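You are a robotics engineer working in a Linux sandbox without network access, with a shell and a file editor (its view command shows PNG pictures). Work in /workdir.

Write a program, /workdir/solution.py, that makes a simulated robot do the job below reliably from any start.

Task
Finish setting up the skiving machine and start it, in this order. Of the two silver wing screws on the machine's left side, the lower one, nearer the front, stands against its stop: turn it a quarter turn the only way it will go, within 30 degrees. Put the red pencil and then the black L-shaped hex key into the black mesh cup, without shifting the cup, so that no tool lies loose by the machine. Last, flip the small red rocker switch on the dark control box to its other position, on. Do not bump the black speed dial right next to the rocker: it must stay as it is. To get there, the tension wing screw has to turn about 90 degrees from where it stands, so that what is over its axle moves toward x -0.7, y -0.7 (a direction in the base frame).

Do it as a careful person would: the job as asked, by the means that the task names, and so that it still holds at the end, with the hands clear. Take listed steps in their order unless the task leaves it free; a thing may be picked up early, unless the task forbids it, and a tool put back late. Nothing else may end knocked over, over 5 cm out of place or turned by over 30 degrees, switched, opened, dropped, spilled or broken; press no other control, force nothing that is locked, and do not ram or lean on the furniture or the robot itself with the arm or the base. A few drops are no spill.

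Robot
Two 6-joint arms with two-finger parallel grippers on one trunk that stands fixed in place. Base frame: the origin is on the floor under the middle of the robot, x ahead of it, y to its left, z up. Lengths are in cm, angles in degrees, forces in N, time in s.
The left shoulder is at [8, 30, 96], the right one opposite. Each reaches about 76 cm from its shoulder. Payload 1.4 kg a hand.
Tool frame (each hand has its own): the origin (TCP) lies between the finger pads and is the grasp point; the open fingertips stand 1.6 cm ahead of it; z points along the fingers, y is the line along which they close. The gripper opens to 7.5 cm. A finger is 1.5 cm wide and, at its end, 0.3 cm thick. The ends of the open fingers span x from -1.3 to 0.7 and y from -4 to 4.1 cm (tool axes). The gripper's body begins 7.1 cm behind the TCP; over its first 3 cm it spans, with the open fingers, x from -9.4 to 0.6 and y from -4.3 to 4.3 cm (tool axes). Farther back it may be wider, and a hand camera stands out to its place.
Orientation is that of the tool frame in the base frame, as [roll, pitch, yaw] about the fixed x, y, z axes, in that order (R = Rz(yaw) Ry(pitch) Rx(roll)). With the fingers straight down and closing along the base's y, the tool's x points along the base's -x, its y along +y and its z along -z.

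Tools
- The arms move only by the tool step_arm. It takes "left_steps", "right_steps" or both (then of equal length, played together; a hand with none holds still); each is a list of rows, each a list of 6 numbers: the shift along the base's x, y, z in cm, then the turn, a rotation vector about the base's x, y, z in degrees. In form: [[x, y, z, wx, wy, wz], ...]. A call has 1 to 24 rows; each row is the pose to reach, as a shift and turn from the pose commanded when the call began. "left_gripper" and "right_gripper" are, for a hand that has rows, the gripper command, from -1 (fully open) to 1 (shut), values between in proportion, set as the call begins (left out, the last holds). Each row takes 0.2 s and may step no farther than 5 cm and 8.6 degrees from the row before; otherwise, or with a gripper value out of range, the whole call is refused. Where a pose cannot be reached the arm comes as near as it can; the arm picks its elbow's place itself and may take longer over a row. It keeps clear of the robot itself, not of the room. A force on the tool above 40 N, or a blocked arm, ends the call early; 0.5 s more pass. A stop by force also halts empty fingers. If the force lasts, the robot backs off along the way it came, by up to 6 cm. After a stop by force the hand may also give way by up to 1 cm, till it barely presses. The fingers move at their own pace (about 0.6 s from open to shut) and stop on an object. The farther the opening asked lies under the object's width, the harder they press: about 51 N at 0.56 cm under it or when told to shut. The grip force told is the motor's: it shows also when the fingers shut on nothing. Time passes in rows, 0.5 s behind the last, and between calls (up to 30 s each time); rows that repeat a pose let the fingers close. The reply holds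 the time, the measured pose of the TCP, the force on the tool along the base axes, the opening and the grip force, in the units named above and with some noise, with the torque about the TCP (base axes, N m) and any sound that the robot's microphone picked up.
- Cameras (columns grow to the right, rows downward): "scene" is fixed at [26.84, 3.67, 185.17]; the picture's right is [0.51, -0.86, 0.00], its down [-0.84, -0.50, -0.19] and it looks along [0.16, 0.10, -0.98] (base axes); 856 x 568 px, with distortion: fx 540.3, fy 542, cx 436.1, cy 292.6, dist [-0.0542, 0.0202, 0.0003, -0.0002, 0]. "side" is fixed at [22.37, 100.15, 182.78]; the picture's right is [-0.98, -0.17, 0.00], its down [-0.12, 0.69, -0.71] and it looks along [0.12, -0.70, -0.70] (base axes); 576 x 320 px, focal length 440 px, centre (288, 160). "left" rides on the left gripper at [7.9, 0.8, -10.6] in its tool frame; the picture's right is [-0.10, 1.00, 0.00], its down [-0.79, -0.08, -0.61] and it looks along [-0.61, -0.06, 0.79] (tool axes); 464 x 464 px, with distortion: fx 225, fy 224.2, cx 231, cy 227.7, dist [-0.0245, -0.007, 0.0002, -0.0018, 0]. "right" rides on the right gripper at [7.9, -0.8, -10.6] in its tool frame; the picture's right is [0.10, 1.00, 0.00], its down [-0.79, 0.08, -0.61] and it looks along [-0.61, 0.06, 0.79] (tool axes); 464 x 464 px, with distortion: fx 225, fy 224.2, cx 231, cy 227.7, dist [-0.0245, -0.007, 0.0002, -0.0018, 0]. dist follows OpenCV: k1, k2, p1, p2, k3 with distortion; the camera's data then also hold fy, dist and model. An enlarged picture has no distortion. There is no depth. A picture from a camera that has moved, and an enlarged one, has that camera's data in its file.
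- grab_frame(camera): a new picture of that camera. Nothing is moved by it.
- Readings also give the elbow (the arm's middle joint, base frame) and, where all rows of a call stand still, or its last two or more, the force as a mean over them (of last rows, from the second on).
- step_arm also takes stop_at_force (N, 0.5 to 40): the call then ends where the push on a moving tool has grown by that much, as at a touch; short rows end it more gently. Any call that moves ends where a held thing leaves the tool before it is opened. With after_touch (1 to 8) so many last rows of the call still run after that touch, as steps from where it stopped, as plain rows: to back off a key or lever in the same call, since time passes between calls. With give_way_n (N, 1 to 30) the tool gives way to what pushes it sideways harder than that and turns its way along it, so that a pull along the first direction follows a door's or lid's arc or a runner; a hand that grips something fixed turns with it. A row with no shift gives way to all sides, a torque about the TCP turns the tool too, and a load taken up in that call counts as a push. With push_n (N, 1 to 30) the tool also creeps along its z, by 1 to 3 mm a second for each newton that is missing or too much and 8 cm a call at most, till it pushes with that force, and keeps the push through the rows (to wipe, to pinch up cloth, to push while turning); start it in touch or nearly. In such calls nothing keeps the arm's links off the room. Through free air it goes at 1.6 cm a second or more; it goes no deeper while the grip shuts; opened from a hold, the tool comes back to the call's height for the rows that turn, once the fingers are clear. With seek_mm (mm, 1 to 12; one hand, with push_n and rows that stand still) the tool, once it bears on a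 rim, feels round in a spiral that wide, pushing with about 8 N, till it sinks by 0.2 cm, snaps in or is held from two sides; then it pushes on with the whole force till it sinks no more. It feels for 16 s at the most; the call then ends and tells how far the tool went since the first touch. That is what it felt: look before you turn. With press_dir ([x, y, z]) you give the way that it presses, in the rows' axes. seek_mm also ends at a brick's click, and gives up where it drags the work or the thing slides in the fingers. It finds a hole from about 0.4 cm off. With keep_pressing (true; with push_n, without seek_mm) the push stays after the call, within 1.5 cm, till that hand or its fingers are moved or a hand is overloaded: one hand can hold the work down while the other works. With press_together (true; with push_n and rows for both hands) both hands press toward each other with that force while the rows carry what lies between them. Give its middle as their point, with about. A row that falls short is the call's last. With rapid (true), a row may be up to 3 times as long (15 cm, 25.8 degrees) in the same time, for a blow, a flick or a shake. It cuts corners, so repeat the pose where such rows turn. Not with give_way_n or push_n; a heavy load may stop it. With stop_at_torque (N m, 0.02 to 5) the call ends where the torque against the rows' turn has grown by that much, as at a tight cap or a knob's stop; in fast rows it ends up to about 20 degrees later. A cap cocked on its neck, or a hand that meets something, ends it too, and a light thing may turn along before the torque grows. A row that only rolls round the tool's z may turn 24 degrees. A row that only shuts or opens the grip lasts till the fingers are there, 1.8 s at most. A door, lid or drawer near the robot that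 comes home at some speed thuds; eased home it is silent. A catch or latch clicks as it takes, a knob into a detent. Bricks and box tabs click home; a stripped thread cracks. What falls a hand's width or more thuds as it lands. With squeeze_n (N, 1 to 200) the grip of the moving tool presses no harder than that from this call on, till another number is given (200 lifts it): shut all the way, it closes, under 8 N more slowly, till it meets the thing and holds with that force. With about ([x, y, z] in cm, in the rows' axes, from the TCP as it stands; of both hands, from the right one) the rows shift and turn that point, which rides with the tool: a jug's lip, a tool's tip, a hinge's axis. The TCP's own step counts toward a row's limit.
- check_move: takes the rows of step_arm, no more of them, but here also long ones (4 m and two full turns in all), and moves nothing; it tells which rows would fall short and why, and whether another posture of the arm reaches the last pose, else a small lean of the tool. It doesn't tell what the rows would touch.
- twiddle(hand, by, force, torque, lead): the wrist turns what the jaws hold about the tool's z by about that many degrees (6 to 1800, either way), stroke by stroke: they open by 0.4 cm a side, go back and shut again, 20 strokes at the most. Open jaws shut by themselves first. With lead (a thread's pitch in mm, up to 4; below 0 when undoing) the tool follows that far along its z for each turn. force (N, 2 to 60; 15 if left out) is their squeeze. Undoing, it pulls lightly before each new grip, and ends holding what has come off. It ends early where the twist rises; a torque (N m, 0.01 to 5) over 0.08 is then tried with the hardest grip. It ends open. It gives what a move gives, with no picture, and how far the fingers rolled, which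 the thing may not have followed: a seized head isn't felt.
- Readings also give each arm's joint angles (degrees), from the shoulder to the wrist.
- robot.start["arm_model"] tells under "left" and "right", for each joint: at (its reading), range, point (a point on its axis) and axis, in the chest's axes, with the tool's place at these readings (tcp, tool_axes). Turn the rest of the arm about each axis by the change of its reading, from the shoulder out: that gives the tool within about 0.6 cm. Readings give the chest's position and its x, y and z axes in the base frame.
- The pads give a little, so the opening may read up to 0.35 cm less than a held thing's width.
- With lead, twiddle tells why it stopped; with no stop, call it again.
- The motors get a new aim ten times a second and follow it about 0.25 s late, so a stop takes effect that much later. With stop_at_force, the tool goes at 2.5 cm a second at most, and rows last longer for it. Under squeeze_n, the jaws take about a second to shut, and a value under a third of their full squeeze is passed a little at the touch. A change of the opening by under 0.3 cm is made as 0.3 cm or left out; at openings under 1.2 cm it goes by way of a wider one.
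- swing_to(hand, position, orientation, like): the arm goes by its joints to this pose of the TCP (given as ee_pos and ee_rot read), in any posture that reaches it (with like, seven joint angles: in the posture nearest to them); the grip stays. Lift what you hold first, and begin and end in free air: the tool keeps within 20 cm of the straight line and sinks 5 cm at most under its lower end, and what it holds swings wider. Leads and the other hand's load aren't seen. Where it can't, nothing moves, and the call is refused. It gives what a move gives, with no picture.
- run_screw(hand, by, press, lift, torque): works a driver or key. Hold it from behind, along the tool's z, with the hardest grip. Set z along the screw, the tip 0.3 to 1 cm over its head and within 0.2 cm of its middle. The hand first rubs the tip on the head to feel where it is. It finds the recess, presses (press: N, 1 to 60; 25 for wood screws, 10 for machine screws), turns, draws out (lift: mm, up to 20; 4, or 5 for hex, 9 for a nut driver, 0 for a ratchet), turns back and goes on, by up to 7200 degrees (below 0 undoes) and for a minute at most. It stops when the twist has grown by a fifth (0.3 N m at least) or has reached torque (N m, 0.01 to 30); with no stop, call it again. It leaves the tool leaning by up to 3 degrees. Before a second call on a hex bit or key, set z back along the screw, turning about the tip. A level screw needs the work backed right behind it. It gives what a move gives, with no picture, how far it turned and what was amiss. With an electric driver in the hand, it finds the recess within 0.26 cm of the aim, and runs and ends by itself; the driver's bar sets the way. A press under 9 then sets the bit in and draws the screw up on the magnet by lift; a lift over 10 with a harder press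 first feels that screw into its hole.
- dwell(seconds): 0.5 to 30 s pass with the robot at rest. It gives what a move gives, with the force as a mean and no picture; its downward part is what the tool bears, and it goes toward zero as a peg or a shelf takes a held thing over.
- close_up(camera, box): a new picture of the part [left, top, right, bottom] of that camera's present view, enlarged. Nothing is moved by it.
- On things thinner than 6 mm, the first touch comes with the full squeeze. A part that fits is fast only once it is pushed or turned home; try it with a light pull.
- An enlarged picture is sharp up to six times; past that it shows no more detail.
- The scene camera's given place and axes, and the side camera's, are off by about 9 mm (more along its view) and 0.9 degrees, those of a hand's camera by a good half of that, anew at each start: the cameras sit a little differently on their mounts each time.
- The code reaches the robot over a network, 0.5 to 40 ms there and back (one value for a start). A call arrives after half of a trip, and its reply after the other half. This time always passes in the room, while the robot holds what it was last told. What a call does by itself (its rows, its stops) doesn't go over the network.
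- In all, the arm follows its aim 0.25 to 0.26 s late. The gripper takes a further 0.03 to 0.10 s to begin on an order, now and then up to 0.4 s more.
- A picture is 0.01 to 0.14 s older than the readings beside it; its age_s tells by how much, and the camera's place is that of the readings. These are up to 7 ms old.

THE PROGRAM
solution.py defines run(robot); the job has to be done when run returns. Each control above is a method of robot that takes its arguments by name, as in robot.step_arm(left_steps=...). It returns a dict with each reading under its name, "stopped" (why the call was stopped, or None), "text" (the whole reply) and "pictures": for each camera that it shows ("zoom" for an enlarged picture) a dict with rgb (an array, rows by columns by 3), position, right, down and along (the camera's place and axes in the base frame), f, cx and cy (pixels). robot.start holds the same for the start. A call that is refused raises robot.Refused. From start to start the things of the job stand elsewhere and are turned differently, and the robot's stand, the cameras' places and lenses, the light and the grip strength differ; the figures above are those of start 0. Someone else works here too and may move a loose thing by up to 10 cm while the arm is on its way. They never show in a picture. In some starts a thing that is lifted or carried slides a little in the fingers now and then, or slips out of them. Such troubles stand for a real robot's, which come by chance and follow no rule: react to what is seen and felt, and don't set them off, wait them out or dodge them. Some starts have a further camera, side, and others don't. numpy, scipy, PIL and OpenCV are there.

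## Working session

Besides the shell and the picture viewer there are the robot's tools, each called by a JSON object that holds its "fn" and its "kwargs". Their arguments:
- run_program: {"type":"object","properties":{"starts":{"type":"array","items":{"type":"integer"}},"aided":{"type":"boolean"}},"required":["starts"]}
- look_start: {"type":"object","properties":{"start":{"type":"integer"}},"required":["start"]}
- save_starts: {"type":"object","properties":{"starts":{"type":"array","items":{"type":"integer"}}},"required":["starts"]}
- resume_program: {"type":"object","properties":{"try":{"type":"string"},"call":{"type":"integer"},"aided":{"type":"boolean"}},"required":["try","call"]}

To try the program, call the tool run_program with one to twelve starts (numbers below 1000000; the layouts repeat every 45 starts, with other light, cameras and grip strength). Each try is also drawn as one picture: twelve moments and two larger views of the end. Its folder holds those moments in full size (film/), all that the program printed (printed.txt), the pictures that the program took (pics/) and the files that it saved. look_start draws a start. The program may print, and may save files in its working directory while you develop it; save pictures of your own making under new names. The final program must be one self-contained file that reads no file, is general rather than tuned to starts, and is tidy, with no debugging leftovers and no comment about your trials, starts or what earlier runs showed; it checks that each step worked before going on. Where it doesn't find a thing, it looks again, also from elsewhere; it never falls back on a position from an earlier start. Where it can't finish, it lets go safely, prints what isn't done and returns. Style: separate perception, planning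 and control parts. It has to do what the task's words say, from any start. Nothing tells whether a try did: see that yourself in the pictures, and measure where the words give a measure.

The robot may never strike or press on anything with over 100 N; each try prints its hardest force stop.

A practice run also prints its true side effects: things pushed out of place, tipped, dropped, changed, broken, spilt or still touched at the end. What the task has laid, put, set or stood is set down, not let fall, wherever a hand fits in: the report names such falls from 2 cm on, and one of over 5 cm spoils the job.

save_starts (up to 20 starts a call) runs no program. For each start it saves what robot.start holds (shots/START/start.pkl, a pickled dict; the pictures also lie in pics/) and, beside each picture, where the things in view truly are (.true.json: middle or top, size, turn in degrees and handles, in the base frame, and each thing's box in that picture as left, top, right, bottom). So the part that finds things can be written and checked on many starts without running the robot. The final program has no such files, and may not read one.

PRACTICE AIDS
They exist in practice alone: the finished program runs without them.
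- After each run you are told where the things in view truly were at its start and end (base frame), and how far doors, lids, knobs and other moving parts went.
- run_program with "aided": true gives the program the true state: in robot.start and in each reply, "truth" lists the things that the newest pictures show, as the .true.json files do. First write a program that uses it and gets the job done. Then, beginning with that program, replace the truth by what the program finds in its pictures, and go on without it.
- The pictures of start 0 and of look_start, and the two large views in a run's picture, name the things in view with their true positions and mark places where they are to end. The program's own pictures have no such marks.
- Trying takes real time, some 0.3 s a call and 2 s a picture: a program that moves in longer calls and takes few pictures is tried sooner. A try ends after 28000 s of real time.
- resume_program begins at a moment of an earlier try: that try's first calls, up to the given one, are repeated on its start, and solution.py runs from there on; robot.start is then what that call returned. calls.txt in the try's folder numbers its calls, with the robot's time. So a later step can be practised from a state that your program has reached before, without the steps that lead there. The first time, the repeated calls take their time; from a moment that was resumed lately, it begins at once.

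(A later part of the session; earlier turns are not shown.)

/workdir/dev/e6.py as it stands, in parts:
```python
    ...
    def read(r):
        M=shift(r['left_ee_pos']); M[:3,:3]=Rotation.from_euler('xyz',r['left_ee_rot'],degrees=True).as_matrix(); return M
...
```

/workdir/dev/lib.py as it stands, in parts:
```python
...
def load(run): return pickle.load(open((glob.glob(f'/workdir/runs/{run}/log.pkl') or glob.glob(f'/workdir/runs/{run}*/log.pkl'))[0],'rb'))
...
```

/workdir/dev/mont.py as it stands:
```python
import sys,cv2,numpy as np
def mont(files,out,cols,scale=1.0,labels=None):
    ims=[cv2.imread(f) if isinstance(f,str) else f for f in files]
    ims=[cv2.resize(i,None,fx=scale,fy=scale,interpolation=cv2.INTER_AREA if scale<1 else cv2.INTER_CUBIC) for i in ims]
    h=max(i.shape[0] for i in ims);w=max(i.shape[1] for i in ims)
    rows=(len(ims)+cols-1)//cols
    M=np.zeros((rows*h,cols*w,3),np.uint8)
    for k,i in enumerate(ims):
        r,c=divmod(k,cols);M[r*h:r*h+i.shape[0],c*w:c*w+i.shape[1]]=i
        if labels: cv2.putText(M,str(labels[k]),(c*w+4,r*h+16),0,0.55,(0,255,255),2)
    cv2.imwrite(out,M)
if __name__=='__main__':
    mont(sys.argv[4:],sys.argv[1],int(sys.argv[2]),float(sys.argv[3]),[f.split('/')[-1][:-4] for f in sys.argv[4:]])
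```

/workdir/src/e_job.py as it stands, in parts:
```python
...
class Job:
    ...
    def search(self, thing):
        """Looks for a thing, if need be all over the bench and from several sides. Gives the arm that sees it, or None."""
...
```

View /workdir/v/a.png

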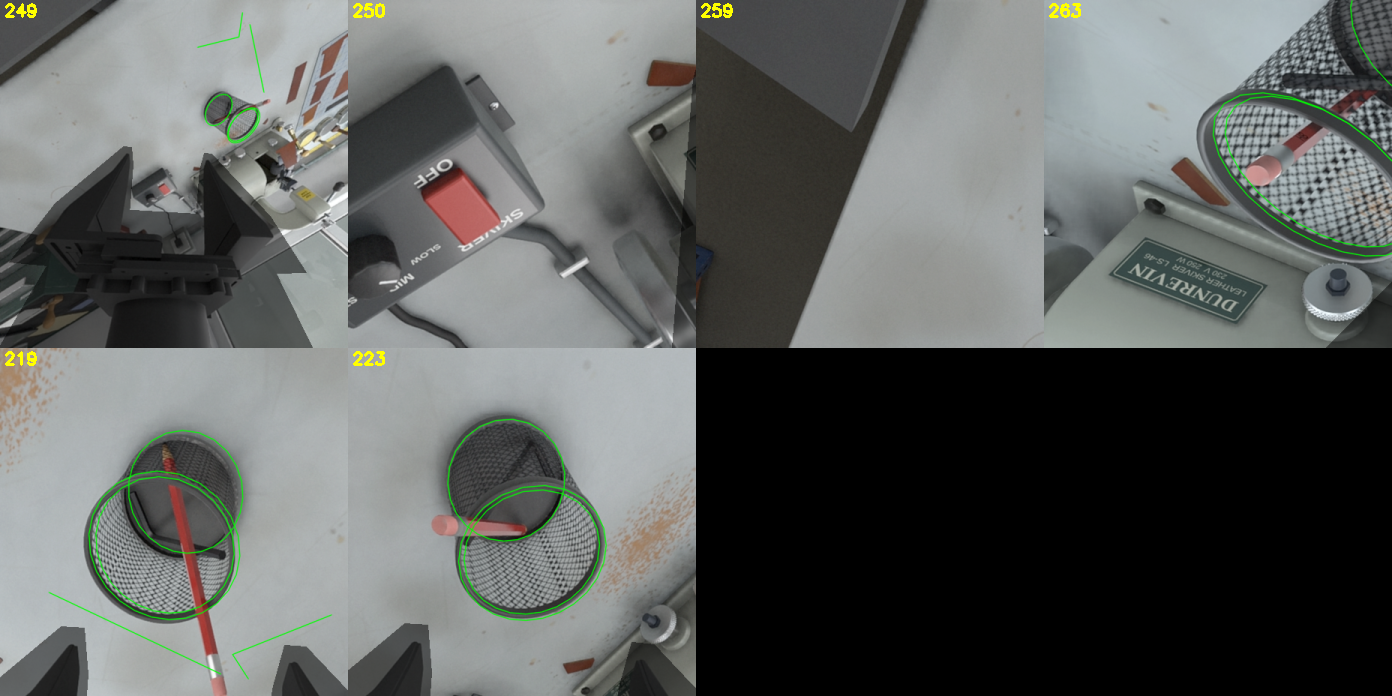

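```bash
cd /workdir && cat > dev/t50.py <<'EOF'
import glob,re
for d in sorted(glob.glob('/workdir/runs/0[23]*/trace.txt')):
    T=open(d).read()
    out=[]
    for part in T.split('> press_rocker')[1:]:
        dip=re.findall(r'dip (\d+)',part); n=0; res=''; lead=0; F=0
        for l in part.splitlines():
            if 'heard: click' in l and not res: res='click'; n+=0 if False else 0
            if re.search(r' press <',l) and not res:
                n+=1; lead=re.search(r'aim-\[(.*?)\]',l)[1].split()[2]; F=re.search(r'F\[(.*?)\]',l)[1].split()[2]
            if 'STOP' in l: res+=' STOP'
        out.append(f'dip {dip[-1] if dip else None} steps {n} lead {lead} Fz {F} {res}')
    if out: print(d.split('/')[-2],' || '.join(out))
EOF
python3 dev/t50.py | sort -k3,3n; cd dev; python3 - <<'EOF'
from lib import *
L=load('033_start25')
for i in (208,209,232,233): print(i,L[i]['r']['text'][:700],'\n',np.round(L[i]['kw']['left_steps'],1)[-1],len(L[i]['kw']['left_steps']))
EOF
```

```text
033_start25 dip 22 steps 4 lead -6.3 Fz 6.3  STOP || dip 23 steps 5 lead -6.7 Fz 5.4 click STOP
031_start0 dip 24 steps 6 lead -8.2 Fz 7. click STOP
031_start2 dip 24 steps 6 lead -8.9 Fz 7.4 click STOP
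032_start18 dip 25 steps 6 lead -8.1 Fz 5.6  STOP || dip 29 steps 5 lead -7.1 Fz 5. click
026_start0 dip 26 steps 6 lead -8.3 Fz 6.7 click STOP
032_start16 dip 26 steps 5 lead -5.9 Fz 5.1 click
033_start16 dip 27 steps 5 lead -5.6 Fz 4.3 click
027_start5 dip 33 steps 4 lead -5.3 Fz 4.6 click
028_start5 dip 35 steps 4 lead -4.9 Fz 5. click
032_start14 dip 54 steps 4 lead -4. Fz 3.7 click
032_start21 dip 60 steps 8 lead -5.5 Fz 6.9 click
031_start11 dip 66 steps 1 lead -1.4 Fz 4.5 click
032_start17 dip 66 steps 2 lead -1.7 Fz 3.2 click
027_start22 dip 70 steps 5 lead -2.8 Fz 4. click
033_start24 dip 71 steps 2 lead -1.7 Fz 4. click
031_start10 dip 72 steps 2 lead -1.5 Fz 4.6 click
033_start22 dip 73 steps 7 lead -3.6 Fz 6.3 click
027_start8 dip 74 steps 3 lead -1.8 Fz 6.7 click
029_start4 dip 74 steps 2 lead -1.2 Fz 2.2 click
029_start9 dip 74 steps 0 lead 0 Fz 0 click
030_start15 dip 74 steps 2 lead -1.7 Fz 5.5 click
032_start20 dip 74 steps 2 lead -1.5 Fz 3.7 click
033_start26 dip 74 steps 1 lead -1.2 Fz 4.2 click
027_start19 dip 75 steps 1 lead -1. Fz 4. click
029_start1 dip 75 steps 2 lead -1.3 Fz 3.2 click
029_start7 dip 75 steps 2 lead -1.5 Fz 5.6 click
030_start46 dip 75 steps 3 lead -1.9 Fz 5.4 click
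032_start19 dip 75 steps 5 lead -2.2 Fz 4.4 click
032_start6 dip 75 steps 3 lead -1.6 Fz 5.4 click
030_start23 dip 76 steps 1 lead -1.1 Fz 3.6 click
030_start7 dip 76 steps 8 lead -2.2 Fz 7.6 click
031_start8 dip 76 steps 6 lead -3.1 Fz 8.8 click
033_start27 dip 76 steps 1 lead -1.3 Fz 4.4 click
033_start29 dip 76 steps 1 lead -1.3 Fz 5.2 click
030_start38 dip 77 steps 1 lead -0.9 Fz 3.2 click
030_start39 dip 77 steps 0 lead 0 Fz 0 click
031_start13 dip 77 steps 4 lead -1.8 Fz 6. click
031_start3 dip 79 steps 2 lead -1.5 Fz 3.6 click
033_start28 dip 79 steps 6 lead -2.7 Fz 7.6 click
027_start3 dip 80 steps 1 lead -1.4 Fz 3.9 click
208 t: 373.8
left_ee_pos: [75.3, 1.75, 84.25]
left_ee_rot: [-112.5, 12.4, -106.1]
left_force: [-6.6, 2.7, 6.3]
left_mean force: [-7.88, 3.32, 6.4]
left_wrist_torque: [-0.07, -0.09, 0.03]
left_grip_width: 0.0
left_grip_force: 0.1
left_joint angles: [20.9, 80.1, 0.0, 38.2, -6.0, 99.2, 80.4]
left_elbow: [32.18, 19.99, 100.58]
right_ee_pos: [32.94, -39.71, 118.6]
right_ee_rot: [179.8, 41.5, 160.1]
right_force: [0.8, 0.4, 0.0]
right_mean force: [1.2, 0.23, 0.52]
right_wrist_torque: [-0.02, 0.0, 0.04]
right_grip_width: 7.5
right_grip_force: 0.1
right_joint angles: [-20.0, -9.1, 0.0, 69.1, 78.6, 89.7, -0.1]
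right_elbow: [3.99, -29.3, 122.11]
left joints allow a turn about the tool's z of: [40.0, -30.0] 
 [-0.6  0.2 -1.5  1.   2.1 -0.1] 6
209 t: 376.0
left_ee_pos: [75.57, 1.63, 84.96]
left_ee_rot: [-110.9, 11.9, -105.6]
left_force: [4.0, -1.4, -0.6]
left_mean force: [1.25, -0.3, 5.23]
left_wrist_torque: [-0.08, -0.06, 0.01]
left_grip_width: 0.0
left_grip_force: 0.0
left_joint angles: [20.9, 80.0, 0.0, 38.2, -7.6, 99.2, 80.7]
left_elbow: [32.1, 20.02, 100.6]
right_ee_pos: [32.96, -39.69, 118.6]
right_ee_rot: [179.8, 41.5, 160.2]
right_force: [0.1, 0.6, 0.8]
right_mean force: [1.33, 0.06, 0.59]
right_wrist_torque: [0.0, 0.01, -0.03]
right_grip_width: 7.5
right_grip_force: 0.1
right_joint angles: [-20.0, -9.1, 0.0, 69.0, 78.6, 89.7, -0.1]
right_elbow: [3.99, -29.3, 122.11]
left joints allow a turn about the tool's z of: [40.0, -30.0 
 [-0.6  0.2 -1.4  1.   2.1 -0.1] 6
232 t: 416.2
left_ee_pos: [74.74, 1.81, 84.1]
left_ee_rot: [-113.9, 2.5, -95.6]
left_force: [-7.8, 3.1, 5.4]
left_mean force: [0.71, 0.33, 4.68]
left_wrist_torque: [-0.06, -0.07, -0.05]
left_grip_width: 0.0
left_grip_force: 0.1
left_joint angles: [22.7, 77.5, 0.0, 43.6, -6.1, 106.7, 94.9]
left_elbow: [31.6, 19.3, 101.69]
right_ee_pos: [32.95, -39.7, 118.6]
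right_ee_rot: [179.8, 41.5, 160.2]
right_force: [-0.1, 0.5, 0.2]
right_mean force: [-0.1, -0.12, 0.13]
right_wrist_torque: [-0.02, -0.04, -0.01]
right_grip_width: 7.5
right_grip_force: 0.0
right_joint angles: [-20.0, -9.1, 0.0, 69.0, 78.6, 89.7, -0.1]
right_elbow: [3.99, -29.3, 122.11]
left joints allow a turn about the tool's z of: [40.0, -20 
 [-0.6  0.2 -1.4  1.1  2.1 -0.1] 6
233 t: 418.4
left_ee_pos: [74.95, 1.87, 84.48]
left_ee_rot: [-113.1, 2.1, -95.2]
left_force: [2.4, -1.0, -0.3]
left_mean force: [0.95, -0.12, 6.1]
left_wrist_torque: [-0.08, -0.12, 0.03]
left_grip_width: 0.02
left_grip_force: 0.0
left_joint angles: [22.7, 77.6, 0.0, 43.4, -6.8, 106.8, 95.1]
left_elbow: [31.6, 19.3, 101.69]
right_ee_pos: [32.96, -39.69, 118.6]
right_ee_rot: [179.8, 41.5, 160.2]
right_force: [0.0, -0.3, -0.2]
right_mean force: [0.63, 0.0, 0.51]
right_wrist_torque: [-0.02, 0.0, 0.01]
right_grip_width: 7.5
right_grip_force: 0.0
right_joint angles: [-20.0, -9.1, 0.0, 69.0, 78.6, 89.7, -0.1]
right_elbow: [3.99, -29.3, 122.11]
left joints allow a turn about the tool's z of: [50.0, -20. 
 [-0.6  0.3 -1.4  1.1  2.1 -0.1] 6
```

```bash
cd /workdir; wc -l src/*.py; cat src/e_job.py
```

```text
  212 src/a_geometry.py
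  111 src/b0_models.py
  478 src/b_perception.py
  345 src/c_planning.py
  149 src/d_control.py
  589 src/e_job.py
 1884 total


# =============================================================================
# The job
# =============================================================================

# How a thing is searched for and confirmed, the height of its middle, a radius that takes it in,
# and the part of the bench (in the machine's frame) where the search for it begins.
Thing = namedtuple("Thing", "name search confirm height radius first_spot")
CUP = Thing("cup", search_cup, confirm_cup, 6, 10, (-42, -35))
CONTROL_BOX = Thing("control box", search_box, confirm_box, 3, 12, (-25, -50))

# The grip on a tool and where the tool lay; how far along its shaft the fingers missed that grip (None
# until seen), and by what angle it has sagged between them.
Hold = namedtuple("Hold", "grip lying slide sag")


def lying(tool):
    radius = np.abs(tool.gaps).max() + 3
    return Thing(tool.name, partial(search_tool, tool), partial(confirm_tool, tool), 0, radius, (-50, -10))


class Job:
    """The steps of the job, and what has been seen so far."""

    PARKED = np.array([-20.0, -10, 68, 78, 90, 0])
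    LOOKOUT = np.array([0.0, 12, 46, 78, 90, 0])
    # Views of the machine: target, azimuth (both in its frame), dip, distance and radius.
    LEFT_VIEWS = (((-4, -14, 5), -25, 35, 45, 28), ((-4, -4, 2), -45, 30, 30, 17))
    RIGHT_VIEWS = (((-6, -20, 5), 25, 35, 65, 28), ((-8, -20, 3), 10, 45, 35, 24), ((-8, -20, 5), 45, 25, 45, 26))

    def __init__(self, robot):
        readings = dict(robot.start)
        self.left, self.right = self.arms = [Arm(robot, hand, readings) for hand in ("left", "right")]
        self.calibration = None
        self.seen = {}  # the last known poses of things, by name
        self.in_cup = []  # blocks for what stands in the cup, in its frame
        self.looked_into = None  # where the cup stood when that was seen
        self.hold = None  # how the tool in hand was taken

    # --- Getting about ---

    @property
    def machine(self):
        return self.calibration.machine

    @property
    def cup(self):
        return self.seen[CUP.name]

    @property
    def control_box(self):
        return self.seen[CONTROL_BOX.name]

    def cup_contents(self):
        return [block._replace(pose=self.cup @ block.pose) for block in self.in_cup]

    def standing_things(self):
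        return [tube(self.cup, CUP_BORE, CUP_RADIUS, CUP_HEIGHT), *self.cup_contents(),
                *control_box_blocks(self.control_box)]

    def nearest_arm(self, point):
        return min(self.arms, key=lambda arm: length(point - arm.kinematics.base))

    def space(self, arm, blocks=None, opening=None, loaded=True, machine=None):
        """The room that an arm has; without blocks given, it keeps above all that may stand on the bench."""
        other = self.right if arm is self.left else self.left
        machine = self.machine if machine is None else machine
        fixed = SURROUNDINGS + arm_blocks(other.kinematics, self.PARKED) + machine_blocks(machine)
        if blocks is None:
            blocks = [box(machine, -100, -20, -100, 5, -AXLE_HEIGHT, 4.7), *self.cup_contents()]
        balls = arm.kinematics.hand_balls(arm.opening if opening is None else opening)
        return Space(arm.kinematics, np.vstack([balls, arm.load]) if loaded else balls, fixed + blocks)

    def travel(self, arm, joints):
        """Takes an arm to joint angles on a free way, with the other arm parked."""
        for each, goal in [(other, self.PARKED) for other in self.arms if other is not arm] + [(arm, joints)]:
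            if each is arm or np.abs(each.joints - goal).max() > 10:
                each.anchor()
                route = self.space(each).route(each.joints, goal, 2.5)
                if route is None:
                    raise Setback(f"the {each.hand} arm has no free way")
                for waypoint in route:
                    each.swing(waypoint)

    def face(self, arm, target, azimuth, dip, distance, margin=3):
        """Points an arm's camera at target. Returns whether that could be done."""
        joints = plan_view(self.space(arm), arm.joints, target, azimuth, dip, distance, margin)
        if joints is not None:
            with suppress(Setback):
                self.travel(arm, joints)
                return True
        return False

    def back_off(self, arm, offset):
        """Moves a hand straight by offset, as far as it reaches and keeps clear of the robot and the machine."""
        poses = shift(np.outer(np.linspace(0, 1, 20), offset)) @ arm.aim
        _, slack, clearance = self.space(arm, [], loaded=False).rate(poses)
        free = np.cumprod((slack[1:] > min(1, slack[0])) & (clearance[1:] > min(1, clearance[0] - 0.1))).sum()
        if free:
            with suppress(Setback):
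                arm.follow([poses[free]])

    def rise(self, arm, height=13):
        """Lifts a hand until it aims the fingertips, and what they hold, at a height over the bench."""
        points = transform(inverse(self.machine) @ arm.aim, np.vstack([FINGERTIP, arm.load[:, :3]]))
        missing = height - AXLE_HEIGHT - points[:, 2].min()
        if missing > 0.3:
            self.back_off(arm, missing * Z)

    def stand_clear(self):
        for arm in self.arms:
            with suppress(Failure):
                if self.calibration:
                    self.rise(arm)
                    self.travel(arm, self.PARKED)
                else:
                    arm.swing(self.PARKED)

    # --- Finding the machine, and calibrating the arms on it ---

    def get_ready(self):
        for arm in self.arms:
            arm.move_by(7 * Z, step=3, opening=arm.FULL_OPENING)
            arm.swing(self.PARKED)
        self.find_machine()
        self.calibrate(self.left, self.LEFT_VIEWS)

    def find_machine(self):
        arm = self.left
        for yaw in (-20, 30, -50, 5, 55, -35, 18):
            arm.swing(np.array([yaw, *self.LOOKOUT[1:]]))
            fit = search_machine([arm.look(), arm.look(transform(arm.pose, (-3, 0, 50)), 35)])
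            if fit:
                level = shift([*origin(fit.pose)[:2], BENCH + AXLE_HEIGHT]) @ turn(Z, heading(fit.pose[:3, 0]))
                self.calibration = Calibration(self.arms, level)
                self.calibration.add(arm, fit)
                return
        raise Failure("the machine is nowhere to be seen")

    def sight_fingers(self, arm):
        picture = arm.look(transform(arm.pose, -1.5 * Z), 7.5, hide_fingers=False)
        fit = refind([(picture, finger_edges(arm.opening))], arm.pose, (0.45, 0.3))
        if fit.share > 0.5:
            self.calibration.add(arm, fit, of_fingers=True)

    def sight_machine(self, arm, target, radius, doubt):
        """The machine's pose as the arm's camera sees it from where it is, or None."""
        views = [(picture, MACHINE_EDGES) for picture in (arm.look(target, radius), arm.look())]
        handle = transform(self.machine, HANDLE)
        if length(handle - origin(arm.camera)).min() < 12:
            for picture, _ in views:
                picture.hide(handle)
        for scale in (1, 2):
            fit = refind(views, self.machine, scale * np.array(doubt))
            if is_sound(fit, 100, 0.47):
                self.calibration.add(arm, fit)
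                return fit.pose
        return None

    def calibrate(self, arm, views):
        """Sights the machine from each of the views; where that fails, from beside them."""
        sightings = 0
        for aside, (target, azimuth, dip, distance, radius) in itertools.product((0, -15, 15), views):
            target = transform(self.machine, target)
            if self.face(arm, target, heading(self.machine[:3, 0]) + azimuth + aside, dip, distance, margin=5):
                self.sight_fingers(arm)
                sightings += self.sight_machine(arm, target, radius, (1.0, 2.5)) is not None
            if sightings == len(views):
                return
        raise Failure(f"the {arm.hand} hand's camera does not make out the machine")

    # --- The wing screw ---

    SCREW_OPENING = 4.6

    def look_at_wings(self):
        """The angle of the screw's wings, seen along its axle."""
        arm = self.left
        for azimuth, dip in ((-85, 15), (-75, 10), (-95, 25), (-70, 25), (-85, 5)):
            if self.face(arm, origin(self.machine), heading(self.machine[:3, 0]) + azimuth, dip, 18):
                machine = self.sight_machine(arm, origin(self.machine), 8, (0.6, 1.2))
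                angle = None if machine is None else read_wings(arm.look(origin(machine), 2.2), machine)
                if angle is not None:
                    return angle
        raise Failure("the wings of the screw are not made out")

    def plan_stroke(self, machine):
        stroke = plan_stroke(self.space(self.left, opening=self.SCREW_OPENING, machine=machine), machine)
        if stroke is None:
            raise Setback("the left hand has no room at the screw")
        return stroke

    def ratchet(self, angle):
        """Turns the screw by its collar, in as many equal strokes as the arm's reach calls for."""
        def pinch(tilt, back=0.0):
            return pinch_pose(machine, stroke.azimuth, tilt, back)

        def arc(start, end, step):
            arm.follow(list(pinch(np.linspace(start, end, 8)[1:])), step=step)
            return end

        arm, machine = self.left, self.machine
        stroke = self.plan_stroke(machine)
        arm.grip(self.SCREW_OPENING)
        self.travel(arm, arm.kinematics.joints(pinch(stroke.middle, 4)))
        try:
            for back, doubt in ((1.5, (0.4, 0.8)), (0, (0.3, 0.6))):
                machine = self.sight_machine(arm, transform(machine, (-2, -2, 1)), 8, doubt)
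                if machine is None:
                    raise Setback("the machine is not made out from close by")
                stroke = self.plan_stroke(machine)
                arm.follow([pinch(stroke.middle, back)], step=1)
            tilt = stroke.middle
            for start, end in share_out(angle, stroke):
                arc(tilt, start, 1.8)
                arm.grip(0, squeeze_n=15)
                arm.grip(0)
                if abs(arm.opening - COLLAR_WIDTH) > 0.4:
                    raise Setback("the fingers are not on the collar")
                tilt = arc(start, end, 1.2)
                arm.grip(self.SCREW_OPENING)
        finally:
            arm.grip(self.SCREW_OPENING)
            self.back_off(arm, -5 * arm.pose[:3, 2])
            arm.grip(arm.FULL_OPENING)

    def turn_screw(self):
        """Turns the screw a quarter turn off its stop, going by what its wings show."""
        at_stop, missing = self.look_at_wings(), 90
        for _ in range(6):
            with suppress(Setback):
                self.ratchet(missing)
            missing = wrapped(at_stop + 75 - self.look_at_wings(), 180) + 15
            if abs(missing) <= 12:
                return
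        if abs(missing) > 24:
            raise Failure(f"the wing screw stands {abs(missing):.0f} degrees off a quarter turn")

    # --- Finding the loose things ---

    SEARCH_SPOTS = ((-50, -10), (-25, -10), (-42, -35), (-25, -50), (-45, 20), (-45, -60))

    def survey(self):
        self.calibrate(self.right, self.RIGHT_VIEWS)
        self.locate(CONTROL_BOX)
        self.locate(CUP)

    def spot(self, arm, thing, expected=None):
        """Looks for a thing from where the arm is: where it is expected, else in all of the view."""
        def look(*where):
            picture = arm.look(*where)
            if thing.name == KEY.name:
                picture.hide(transform(self.cup, CUP_WALL * (1.2, 1.2, 1.15) - Z))
                picture.hide(transform(self.control_box, BOX_CORNERS))
            return picture

        for is_search in (False, True):
            pose = thing.search(look(), self.machine) if is_search else expected
            if pose is not None:
                pose = thing.confirm(look(origin(pose) + thing.height * Z, thing.radius), pose)
            if pose is not None:
                self.seen[thing.name] = pose
                return pose
        return None

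    def inspect(self, thing, arm=None, sides=(0, 50, -50)):
        """Looks from close by at where a thing was last seen, and follows it if it has moved. Gives the arm, or None."""
        sides = list(sides)
        for _ in range(6):
            expected = self.seen[thing.name]
            target = origin(expected) + thing.height * Z
            looker = arm or self.nearest_arm(target)
            if self.face(looker, target, heading(target - looker.kinematics.base) + sides[0], 62, 24):
                pose = self.spot(looker, thing, expected)
                if pose is not None and length(origin(pose) - origin(expected)) < 2.5:
                    return looker
                if pose is not None:
                    continue
            sides.pop(0)
            if not sides:
                break
        return None

    def search(self, thing):
        """Looks for a thing, if need be all over the bench and from several sides. Gives the arm that sees it, or None."""
        arm = thing.name in self.seen and self.inspect(thing)
        spots = sorted(self.SEARCH_SPOTS, key=lambda spot: length(np.subtract(spot, thing.first_spot)))
        for aside, (x, y) in itertools.product((0, 50, -50), spots):
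            if arm:
                break
            target = transform(self.machine, (x, y, -AXLE_HEIGHT))
            looker = self.nearest_arm(target)
            if self.face(looker, target, heading(target - looker.kinematics.base) + aside, 62, 36):
                arm = self.spot(looker, thing) is not None and self.inspect(thing)
        return arm or None

    def locate(self, thing):
        arm = self.search(thing)
        if arm is None:
            raise Failure(f"the {thing.name} is nowhere to be seen")
        return arm

    def look_into_cup(self, tool, arm=None):
        """Whether a tool is in the cup. It is looked into from two sides at least, which tells how the pencil leans."""
        views, leaning, is_seen = [], None, False
        for side in (-35, 35, 95, -95, 0, 150):
            looker = self.inspect(CUP, arm, [side])
            if looker:
                views.append((looker.look(origin(self.cup) + 8 * Z, 11), self.cup))
                leaning = find_leaning_pencil(views)
                is_seen = leaning is not None if tool is PENCIL else is_seen or shows_key_in(*views[-1])
            if is_seen and len(views) > 1:
                break
        self.in_cup, self.looked_into = [] if leaning is None else tool_blocks(PENCIL, leaning), self.cup
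        return is_seen

    # --- Putting the tools away ---

    PICKING_OPENING, RELEASE_OPENING, HOVER = 3.2, 2.4, 11

    def plan_insertion(self, arm, tool, load):
        """The pencil is to lean across the arms' way and away from the rocker, which leaves room for what follows."""
        ways = np.array([origin(self.cup) - each.kinematics.base for each in self.arms])
        across = unit(np.cross(Z, (1 / length(ways) ** 3) @ ways))
        away = np.sign(across @ (origin(self.cup) - origin(self.control_box)))
        bench = box(self.cup, -40, 40, -40, 40, -5, 0)
        space = self.space(arm, [bench, *self.standing_things()], self.RELEASE_OPENING, loaded=False)
        return plan_insertion(space, self.cup, self.cup_contents(), load, 15 * away * across * (tool is PENCIL))

    def plan_handling(self, tool, mishaps):
        def insertion_cost(arm, held):
            insertion = self.plan_insertion(arm, tool, tool_balls(tool, held))
            return insertion.cost if insertion else np.inf

        pose, blocks = self.seen[tool.name], self.standing_things()
        spaces = {arm: self.space(arm, blocks, self.PICKING_OPENING) for arm in self.arms}
        return plan_handling(spaces, tool, pose, insertion_cost, free_places(self.machine, tool, pose, blocks), mishaps)

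    def come_down(self, arm, pose):
        """Lowers the fingertips onto the bench at pose."""
        arm.follow([shift(2.5 * Z) @ pose])
        arm.settle(pose, level=True)
        for force in (6, 8, 11, 14):
            with suppress(Setback):
                arm.move_by((pose[2, 3] - 2.0 - arm.pose[2, 3]) * Z, step=0.7, stop_at_force=force)
            if arm.pose[2, 3] < pose[2, 3] + 1.2:
                return
        if arm.pose[2, 3] > pose[2, 3] + 2.2:
            raise Setback("the fingers do not get down to the bench")

    def pick_up(self, arm, tool, grip):
        """Takes a tool off the bench, looking at it twice on the way down."""
        def over(height):
            return shift(height * Z) @ grasp_poses(tool, self.seen[tool.name], grip)

        def look_again(leeway):
            expected = self.seen[tool.name]
            pose = self.spot(arm, lying(tool), expected)
            if pose is None or pose_distance(pose, expected) > 4 or length(origin(pose) - origin(expected)) > leeway:
                if sight_room(origin(arm.camera), origin(expected)) > 1:
                    raise Setback(f"the {tool.name} is not where it was")
                pose = self.seen[tool.name] = expected
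            space = self.space(arm, self.standing_things(), self.PICKING_OPENING)
            if grasp_costs(space, tool, pose, grip[None]) == np.inf:
                raise Setback(f"the {arm.hand} hand has no room at the {tool.name}")

        self.travel(arm, arm.kinematics.joints(over(self.HOVER)))
        look_again(4)
        arm.follow([over(4.5)], opening=self.PICKING_OPENING)
        look_again(1.5)
        self.come_down(arm, over(0))
        with suppress(Setback):
            arm.grip(0, press=0.7, squeeze_n=40)
        self.hold = Hold(grip, self.seen[tool.name], None, 0)
        arm.load = tool_balls(tool, held_pose(tool, self.hold.lying, grip))
        for _ in range(2):
            self.measure_load(arm, tool, [arm.look_at_load()])
            self.rise(arm)

    def holds(self, arm, tool):
        return len(arm.load) and 0.6 * tool.radius < arm.opening < 2 * tool.radius + 0.3

    def check_hold(self, arm, tool):
        if not self.holds(arm, tool):
            raise Setback(f"the {tool.name} is not between the fingers")

    def measure_load(self, arm, tool, pictures):
        """Sets an arm's load by pictures of the held tool. Gives the distance by which that has changed.

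        The first sight of the tool's end tells where it has been gripped, later ones how far it has sagged.
        """
        self.check_hold(arm, tool)
        planned, slide = held_pose(tool, self.hold.lying, self.hold.grip), self.hold.slide
        if slide is None:
            slide = measure_held(tool, pictures, partial(slid, planned), np.arange(-2, 2, 0.05), 0.58)
        held = slid(planned, slide or 0)
        sag = measure_held(tool, pictures, partial(sagged, held), np.arange(-15, 55, 0.5), 0.68)
        self.hold = self.hold._replace(slide=slide, sag=self.hold.sag if sag is None else max(sag, 0))
        before, arm.load = arm.load, tool_balls(tool, sagged(held, self.hold.sag))
        return np.abs(arm.load - before).max()

    def let_go(self, arm, back=0.0):
        """Opens the fingers a little, and draws them back and up."""
        arm.grip(self.RELEASE_OPENING)
        arm.load = np.empty((0, 4))
        if back:
            self.back_off(arm, back * unit(Z - arm.pose[:3, 2]))
        self.rise(arm, 17)
        arm.grip(arm.FULL_OPENING)

    def lay_down(self, arm, tool, place):
        pose = place @ inverse(held_pose(tool, self.hold.lying, self.hold.grip))
        self.travel(arm, arm.kinematics.joints(shift(self.HOVER * Z) @ pose))
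        self.check_hold(arm, tool)
        self.come_down(arm, pose)
        self.seen[tool.name] = place
        self.let_go(arm)

    def lay_back(self, arm, tool):
        """Lays a held tool where it was taken from, or else at a free place near that."""
        blocks, grip, taken_at = self.standing_things(), self.hold.grip, self.hold.lying
        places = np.vstack([taken_at[None], free_places(self.machine, tool, taken_at, blocks)])
        space = self.space(arm, blocks, self.RELEASE_OPENING, loaded=False)
        costs = grasp_costs(space, tool, places, grip * (1, 1, 1, 1, 0, 1)) + pose_distance(places, taken_at) / 30
        balls = tool_balls(tool, taken_at)
        costs[0] += 10 * (clearance_of(balls[:, :3], balls[:, 3], blocks) < 1)
        self.lay_down(arm, tool, places[np.argmin(costs)])

    def come_over_cup(self, arm, tool):
        """Brings a held tool over the cup's mouth, allowing for how it hangs by then. Gives the way in."""
        for _ in range(3):
            insertion = self.plan_insertion(arm, tool, arm.load)
            if insertion is None:
                raise Setback(f"the {arm.hand} hand has no way into the cup")
            pictures = []
            for height in insertion.rise + np.array([4, 2, 0]):
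                self.travel(arm, arm.kinematics.joints(shift(height * Z) @ insertion.pose))
                pictures.append(arm.look_at_load())
            if self.measure_load(arm, tool, pictures) < 0.7:
                return insertion
        raise Setback(f"the {tool.name} does not stay put in the fingers")

    def lower_into_cup(self, arm, tool, is_checked):
        """Brings a held tool down to the cup's floor. Returns False if the cup is missed on the way."""
        insertion = self.come_over_cup(arm, tool)
        for height in (insertion.rise, 7.5, 4, 0):
            goal = shift(height * Z) @ insertion.pose
            if height < insertion.rise:
                arm.move_by((goal[2, 3] - arm.pose[2, 3]) * Z, step=1)
            arm.settle(goal, tolerance=0.3, tries=3, level=height > 0)
            self.check_hold(arm, tool)
            if is_checked and misses_cup(arm.look(), self.cup):
                return False
        return True

    def insert(self, arm, tool):
        """Lets a held tool go inside the cup. If the cup is missed, it is looked at from above again."""
        doubted = None
        for _ in range(4):
            if not self.inspect(CUP, arm):
                raise Setback("the cup is not where it was")
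            moved = np.inf if doubted is None else pose_distance(doubted, self.cup)
            if 1.2 < moved < 4:
                raise Setback(f"the {tool.name} may have pushed the cup")
            if self.in_cup and pose_distance(self.looked_into, self.cup) > 2:
                self.look_into_cup(PENCIL, arm)
            self.check_hold(arm, tool)
            if self.lower_into_cup(arm, tool, is_checked=moved > 1.2):
                self.let_go(arm, back=4)
                self.in_cup = [ANYWHERE_IN_CUP]
                return
            doubted = self.cup
            self.rise(arm)
        raise Setback("the cup does not stay in its place")

    def recover(self, arm, tool):
        """Gets a hand clear after a setback; what it still holds is laid back on the bench. Returns whether it was."""
        for _ in range(3):
            self.rise(arm)
            if not self.holds(arm, tool):
                self.let_go(arm)
                return False
            with suppress(Setback):
                self.lay_back(arm, tool)
                return True
        raise Failure(f"the {tool.name} cannot be laid down again")

    def put_away(self, tool):
        """Gets a tool into the cup, turning it round on the bench first where that is handier."""
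        was_let_go, mishaps = False, []
        for _ in range(10):
            if not self.search(lying(tool)):
                if was_let_go:
                    return
                raise Failure(f"the {tool.name} is nowhere to be seen")
            self.locate(CUP)
            arm, grip, place, cost = self.plan_handling(tool, mishaps)
            if cost == np.inf:
                raise Failure(f"neither hand can take the {tool.name} to the cup")
            was_let_go = is_lifted = False
            try:
                self.pick_up(arm, tool, grip)
                if place is not None:
                    self.lay_down(arm, tool, place)
                    continue
                is_lifted = True
                self.insert(arm, tool)
                was_let_go = True
            except Setback as setback:
                say("setback", setback)
                mishaps.append((arm, grip))
                if self.recover(arm, tool) or not is_lifted:
                    continue
            if self.look_into_cup(tool):
                return
        raise Failure(f"the {tool.name} does not get into the cup")

    # --- The rocker ---

    PRESS_POINT = np.array([1.25, 0.0, 5.7])
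    PRESS_FORCES = (1, 2, 3, 4, 5, 6.5, 8, 10, 12, 15, 18, 22, 26)

    def plan_press(self, arm):
        cup = tube(self.cup, 0, CUP_RADIUS + 1.5, CUP_HEIGHT + 1.5)
        return plan_press(self.space(arm, [cup, *self.standing_things()], 0), transform(self.control_box, self.PRESS_POINT))

    def press_rocker(self):
        """Presses on the rocker's ON half with shut fingers. Returns whether it clicked."""
        presses = {arm: self.plan_press(arm) for arm in self.arms}
        arm = min(presses, key=lambda arm: presses[arm].cost if presses[arm] else np.inf)
        press = self.inspect(CONTROL_BOX, arm) and self.plan_press(arm)
        if not press:
            raise Setback("neither hand can get at the rocker")
        on_box = inverse(self.control_box) @ press.pose
        arm.grip(0, squeeze_n=20)
        try:
            self.travel(arm, arm.kinematics.joints(shift(7 * Z) @ press.pose))
            for height in (3.5, 1.5):
                self.spot(arm, CONTROL_BOX, self.control_box)
                goal = self.control_box @ on_box
                if pose_distance(goal, press.pose) > 3:
                    raise Setback("the control box is not where it was")
                arm.follow([shift(height * Z) @ goal], step=1)
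                arm.settle(goal, tolerance=0.2, level=True)
            return arm.press_down(arm.pose[2, 3] - goal[2, 3] + 0.5, self.PRESS_FORCES)
        finally:
            self.rise(arm)
            arm.grip(arm.FULL_OPENING)

    def look_at_rocker(self):
        """ON or OFF as seen from the side, or None."""
        pivot = transform(self.control_box, ROCKER_PIVOT)
        arm = self.nearest_arm(pivot)
        azimuths = heading(self.control_box[:3, 0]) + np.array([70, -70, 110, -110])
        for azimuth in azimuths[np.argsort(np.abs(wrapped(azimuths - heading(pivot - arm.kinematics.base))))]:
            if self.face(arm, pivot, azimuth, 45, 24) and self.spot(arm, CONTROL_BOX, self.control_box) is not None:
                state = read_rocker(arm.look(transform(self.control_box, ROCKER_PIVOT), 6), self.control_box)
                if state is not None:
                    return state
        return None

    def switch_on(self):
        if not self.in_cup and self.search(lying(PENCIL)):
            self.put_away(PENCIL)
        for _ in range(4):
            with suppress(Setback):
                has_clicked = self.press_rocker()
                state = self.look_at_rocker()
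                if state == ON or state is None and has_clicked:
                    return
        raise Failure("the rocker does not go over")


def run(robot):
    job = Job(robot)
    steps = [("turning the wing screw", [job.get_ready, job.turn_screw]),
             ("putting the pencil into the cup", [job.survey, partial(job.put_away, PENCIL)]),
             ("putting the hex key into the cup", [partial(job.put_away, KEY)]),
             ("switching the machine on", [job.switch_on])]
    try:
        while steps:
            for action in steps[0][1]:
                action()
            steps.pop(0)
        print("All done.")
    except (Failure, robot.Refused) as trouble:
        print(f"Stopped: {trouble}. Not done: {', '.join(name for name, _ in steps)}.")
    job.stand_clear()
```

```bash
cd /workdir; cat src/d_control.py; cat dev/harness.py; cat mk.sh dev/tr.sh
```

```text
# =============================================================================
# Control
# =============================================================================

class Arm:
    """Moves one arm and works its gripper and camera. All poses are true ones, as far as calibrated."""

    FULL_OPENING = 7.5

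    def __init__(self, robot, hand, readings):
        self.robot, self.hand, self.readings = robot, hand, readings
        self.kinematics = Kinematics(hand)
        self.command = self.motor_pose
        self.lens = Picture.of(robot.grab_frame(camera=hand)["pictures"][hand])
        self.lens.pose = self.mount = inverse(self.motor_pose) @ self.lens.pose
        self.load = np.empty((0, 4))  # balls along what the hand holds
        self.clicks = 0
        self.is_anchored = False

    def reading(self, name):
        return np.array(self.readings[f"{self.hand}_{name}"], float)

    @property
    def motor_pose(self):
        pose = shift(self.reading("ee_pos"))
        pose[:3, :3] = Rotation.from_euler("xyz", self.reading("ee_rot"), degrees=True).as_matrix()
        return pose

    @property
    def joints(self):
        return self.kinematics.joints(self.motor_pose) + self.kinematics.offsets

    @property
    def pose(self):
        return self.kinematics.tool(self.joints)

    @property
    def aim(self):
        """The commanded pose, which the tool trails."""
        return self.kinematics.offset(self.command, self.kinematics.offsets)

    @property
    def camera(self):
        return self.pose @ self.mount

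    @property
    def opening(self):
        return float(self.reading("grip_width"))

    def play(self, joints, step, opening=None, rest=1, **options):
        """Commands a densely sampled way, in rows at most step apart. Raises a Setback if that is cut short.

        Each call starts and ends gently, since the soft joints overshoot a sudden halt.
        """
        if opening is not None:
            options[f"{self.hand}_gripper"] = float(np.clip(1 - 2 * opening / self.FULL_OPENING, -1, 1))
        way = self.kinematics.tool(joints - self.kinematics.offsets)
        steps = np.maximum(pose_distance(way[:-1], way[1:]), np.abs(np.diff(joints, axis=0)).max(axis=1) / 2)
        travelled = np.concatenate([[0], np.cumsum(steps)])
        legs = int(travelled[-1] / (12 * step)) + 1
        count = int(np.pi / 2 * travelled[-1] / legs / step) + 1
        eased = (1 - np.cos(np.pi * np.minimum(np.arange(1, count + rest + 1) / count, 1))) / 2
        for leg in range(legs):
            poses = way[np.searchsorted(travelled, (leg + eased) / legs * travelled[-1] - 1e-9)]
            rows = np.hstack([origin(poses) - origin(self.command), rotation_vector(poses @ inverse(self.command))])
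            reply = self.robot.step_arm(**{f"{self.hand}_steps": rows.tolist()}, **options)
            self.readings.update(reply)
            self.command = poses[-1]
            lines = reply["text"].splitlines()
            self.clicks += any(line.startswith("heard") and "click" in line for line in lines)
            stop = reply["stopped"] or next((line for line in lines if "out of reach" in line), None)
            if stop:
                on_way = "row's line" in stop or "out of reach" in stop
                self.command = way[np.argmin(pose_distance(way, self.motor_pose))] if on_way else self.motor_pose
                self.is_anchored = False
                raise Setback(stop)

    def anchor(self):
        """At first and after a stop the robot's command is only roughly known. This sets it anew, in free air."""
        if not self.is_anchored:
            angles = Rotation.from_matrix(self.command[:3, :3]).as_euler("xyz", degrees=True)
            like = np.insert(self.kinematics.joints(self.command), 2, 0)
            with suppress(self.robot.Refused):
                self.readings.update(self.robot.swing_to(hand=self.hand, position=origin(self.command).tolist(),
                                                         orientation=angles.tolist(), like=like.tolist()))
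                self.is_anchored = True

    def follow(self, poses, step=1.5, **options):
        """Moves the aim through poses, on straight lines."""
        fractions = np.linspace(0, 1, 150)
        way = np.concatenate([between(a, b, fractions) for a, b in zip([self.aim, *poses], poses)])
        self.play(self.kinematics.joints(way), step, **options)

    def swing(self, goal, step=4.0, **options):
        """Moves the aim on a straight line in joint space."""
        self.play(np.linspace(self.kinematics.joints(self.aim), goal, 1500), step, **options)

    def move_by(self, offset, **options):
        self.follow([shift(offset) @ self.aim], **options)

    def grip(self, opening, press=0.0, **options):
        """Works the fingers, while the aim sinks by press."""
        self.move_by(-press * Z, opening=opening, rest=5, **options)

    def settle(self, goal, tolerance=0.25, tries=4, level=False):
        """Leads the soft joints until the tool really stands at goal; if level, at whatever height it is."""
        for _ in range(tries):
            wanted = shift(level * (self.pose[2, 3] - goal[2, 3]) * Z) @ goal
            error = length(origin(self.pose) - origin(wanted))
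            if error < tolerance:
                break
            if error > 5:
                raise Setback(f"the {self.hand} hand is held up")
            self.swing(self.kinematics.joints(self.aim) + self.kinematics.joints(wanted) - self.joints, step=1.0)

    def press_down(self, depth, forces):
        """Sinks by depth, then presses the fingertips down with each force in turn, until a click is heard."""
        clicks = self.clicks
        self.move_by(-depth * Z, step=0.4)
        rest, lead = self.kinematics.joints(self.aim), self.kinematics.lead(self.joints, FINGERTIP, -Z)
        with suppress(Setback):
            for force in forces:
                if self.clicks == clicks:
                    self.swing(rest + force * lead, step=0.7, rest=2)
        self.swing(rest, step=1.5)
        return self.clicks > clicks

    def look(self, target=None, radius=None, hide_fingers=True):
        """A picture from the hand camera: all of its view, or what lies within radius of target."""
        size = self.lens.size
        corners = [0, 0, size, size]
        if target is not None:
            centre, depth = self.lens.project(transform(self.lens.pose @ inverse(self.camera), target))
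            half = np.clip(radius * self.lens.focal / max(depth, 1), size / 14, size / 2)
            centre = np.clip(centre, half, size - half)
            corners = [int(round(value)) for value in (*(centre - half), *(centre + half))]
        picture = Picture.of(self.robot.close_up(camera=self.hand, box=corners)["pictures"]["zoom"])
        picture.pose = self.camera
        if hide_fingers:
            hide_gripper(picture, self.pose, self.opening)
        return picture

    def look_at_load(self):
        """A picture from the hand camera, placed in the hand's frame."""
        picture = self.look()
        picture.pose = self.mount
        return picture


import pickle,sys,time
LOG=[]; TRUTH={}
np.set_printoptions(precision=2,suppress=True,linewidth=200)
class Spy:
    "records everything"
    def __init__(s,robot):
        s.r=robot; s.start=robot.start; s.Refused=robot.Refused; s.tag=''; s.last=None; s.note(robot.start)
    def note(s,r):
        for t in r.get('truth') or []: TRUTH[t['name']]=t
    def __getattr__(s,name):
        f=getattr(s.r,name)
        def g(**kw):
            r=f(**kw); fr=sys._getframe(1); st=[]
            while fr: st.append(fr.f_code.co_name); fr=fr.f_back
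            st=[n for n in st[::-1] if n!='g']
            e=dict(kind=name,tag=s.tag,kw=kw,r={k:v for k,v in r.items() if k!='pictures'},stack=st[st.index('run'):])
            if r.get('pictures'): e['pic']=list(r['pictures'].values())[0]; e['read']=s.last; s.note(r)
            else: s.last=e['r']
            for l in r['text'].splitlines():
                if l.startswith('heard'): say(l)
            LOG.append(e); return r
        return g
_look=Arm.look
JOB=[]
def look(self,*a,**k):
    p=_look(self,*a,**k); J=JOB[0]
    LOG[-1].update(camera=self.camera,tool=self.pose,clear=np.packbits(p.clear),opening=self.opening,seen=dict(J.seen),machine=J.calibration and J.machine,
                   hold=tuple(J.hold) if len(self.load) else None); return p
Arm.look=look
_init=Job.__init__
def init(self,robot): _init(self,robot); JOB[:]=[self]
Job.__init__=init
_run=run
def run(robot):
    global RANDOM; RANDOM=np.random.default_rng(int(robot.start['pictures']['scene']['rgb'].sum()))
    try: (main if 'main' in globals() else _run)(Spy(robot))
    finally: pickle.dump(LOG,open('log.pkl','wb')); say('END cpu',round(time.process_time()),'t',LOG[-1]['r'].get('t'))
TRACE=open('trace.txt','w'); DEPTH=[0]
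def say(*a): print(len(LOG),' '*DEPTH[0],*a,file=TRACE,flush=True)
def brief(v):
    if isinstance(v,np.ndarray) and v.shape==(4,4): return f'<{origin(v).round(1)} {heading(v[:3,0]):.0f}>'
    if isinstance(v,np.ndarray): return str(v.round(1))
    if isinstance(v,Arm): return v.hand[0].upper()
    if isinstance(v,Fit): return f'{v.found}/{v.share:.2f}'
    if hasattr(v,'name'): return v.name
    if isinstance(v,(tuple,list)): return '('+' '.join(map(brief,v))+')'
    if isinstance(v,(float,np.floating)): return f'{v:.2f}'
    return str(v)[:30]
def traced(cls,name,extra=None,enter=False,first=2):
    f=getattr(cls,name)
    def g(self,*a,**k):
        if enter: say('>',name,*map(brief,a))
        DEPTH[0]+=1; n=len(DEBUG)
        try: r=f(self,*a,**k)
        except Failure as x: say('!!',name,x); raise
        finally: DEPTH[0]-=1
        if extra or not enter: say(name,*(() if enter else map(brief,a[:first])),'=',brief(r),extra(self,a,r,n) if extra else '')
        return r
    setattr(cls,name,g)
def tr(name):
    t=TRUTH.get({'cup':'pen pot','control box':'skiver switch','screw':'tension wing screw'}.get(name,name))
    return t and (f"T{t['centre']} {t['now']}" if 'now' in t else f"T{t['centre']} {t.get('yaw')} {t.get('tilt')} {t.get('foot_top_z') if name!='cup' else ''}")
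def armstate(A): return f"{brief(A.pose)} aim-{(origin(A.aim)-origin(A.pose)).round(1)} w{A.opening} F{A.reading('force')}"
traced(Job,'spot',lambda s,a,r,n:f'{brief(DEBUG[n:])} {tr(a[1].name)}')
traced(Job,'look_into_cup',lambda s,a,r,n:f"{brief([d for d in DEBUG[n:] if not isinstance(d,Fit)])} {brief(s.in_cup and origin(s.in_cup[0].pose))} {tr('pencil')} {tr('cup')}")
traced(Job,'look_at_wings',lambda s,a,r,n:f"{brief(DEBUG[n:])} {tr('screw')}")
traced(Job,'look_at_rocker',lambda s,a,r,n:f"{brief(DEBUG[-1])} {tr('control box')}")
traced(Job,'measure_load',lambda s,a,r,n:f'{"SAG" if s.hold.sag>4 else ""} {brief(DEBUG[n:])} {tr(a[1].name)} {armstate(a[0])}')
traced(Job,'plan_stroke'); traced(Job,'plan_handling',first=1); traced(Job,'come_down',lambda s,a,r,n:armstate(a[0]))
traced(Job,'lower_into_cup',lambda s,a,r,n:f"{brief([d for d in DEBUG[n:] if isinstance(d[0],Fit)])} {tr(a[1].name)} {tr('cup')}")
traced(Job,'plan_press',lambda s,a,r,n:r and f'dip {np.degrees(np.arcsin(-r.pose[2,2])):.0f}')
for n in ('ratchet','pick_up','insert','lay_down','put_away','recover','press_rocker'): traced(Job,n,enter=True)
_play=Arm.play
def play(self,*a,**k):
    try: r=_play(self,*a,**k)
    except Setback as x:
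        if 'changed by as much' not in str(x): say('STOP',x,armstate(self))
        raise
    if 'press_down' in LOG[-1]['stack']: say('press',armstate(self))
    return r
Arm.play=play
_face=Job.face
def face(self,arm,target,*a,**k):
    r=_face(self,arm,target,*a,**k)
    if not r: say('no face',brief(arm),brief(target))
    return r
Job.face=face
_pi=Job.plan_insertion
def pi(self,arm,tool,held):
    r=_pi(self,arm,tool,held)
    if len(arm.load) and r: say('insertion',brief(r),'dip',np.degrees(np.arcsin(-r.pose[2,2])).round(),'gap',round(11.8-r.rise,1))
    return r
Job.plan_insertion=pi
_rw=read_wings
def read_wings(p,m): LOG[-1].update(tag=f'wing{len(LOG)}',M=m); return _rw(p,m)
#!/bin/sh
# mk.sh PARTS...: library + harness + dev parts -> solution.py
cd /workdir; cat src/*.py dev/harness.py $(for p in "$@"; do echo dev/$p.py; done) > solution.py; python3 -m py_compile solution.py
#!/bin/sh
# condensed traces
for d in /workdir/runs/$1_start*; do echo "== $(basename $d)"; grep -E "look_at_wings|STOP|setback|plan_handling|SAG|insertion|look_into|cup . [a-z ]* = False|no face|= None \(|END|!! (lay|recover|put|press|rat)" $d/trace.txt | sed -E 's/ +/ /g; s/T\[[0-9., ]*83.3\]//' | cut -c1-${2:-110}; done
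```

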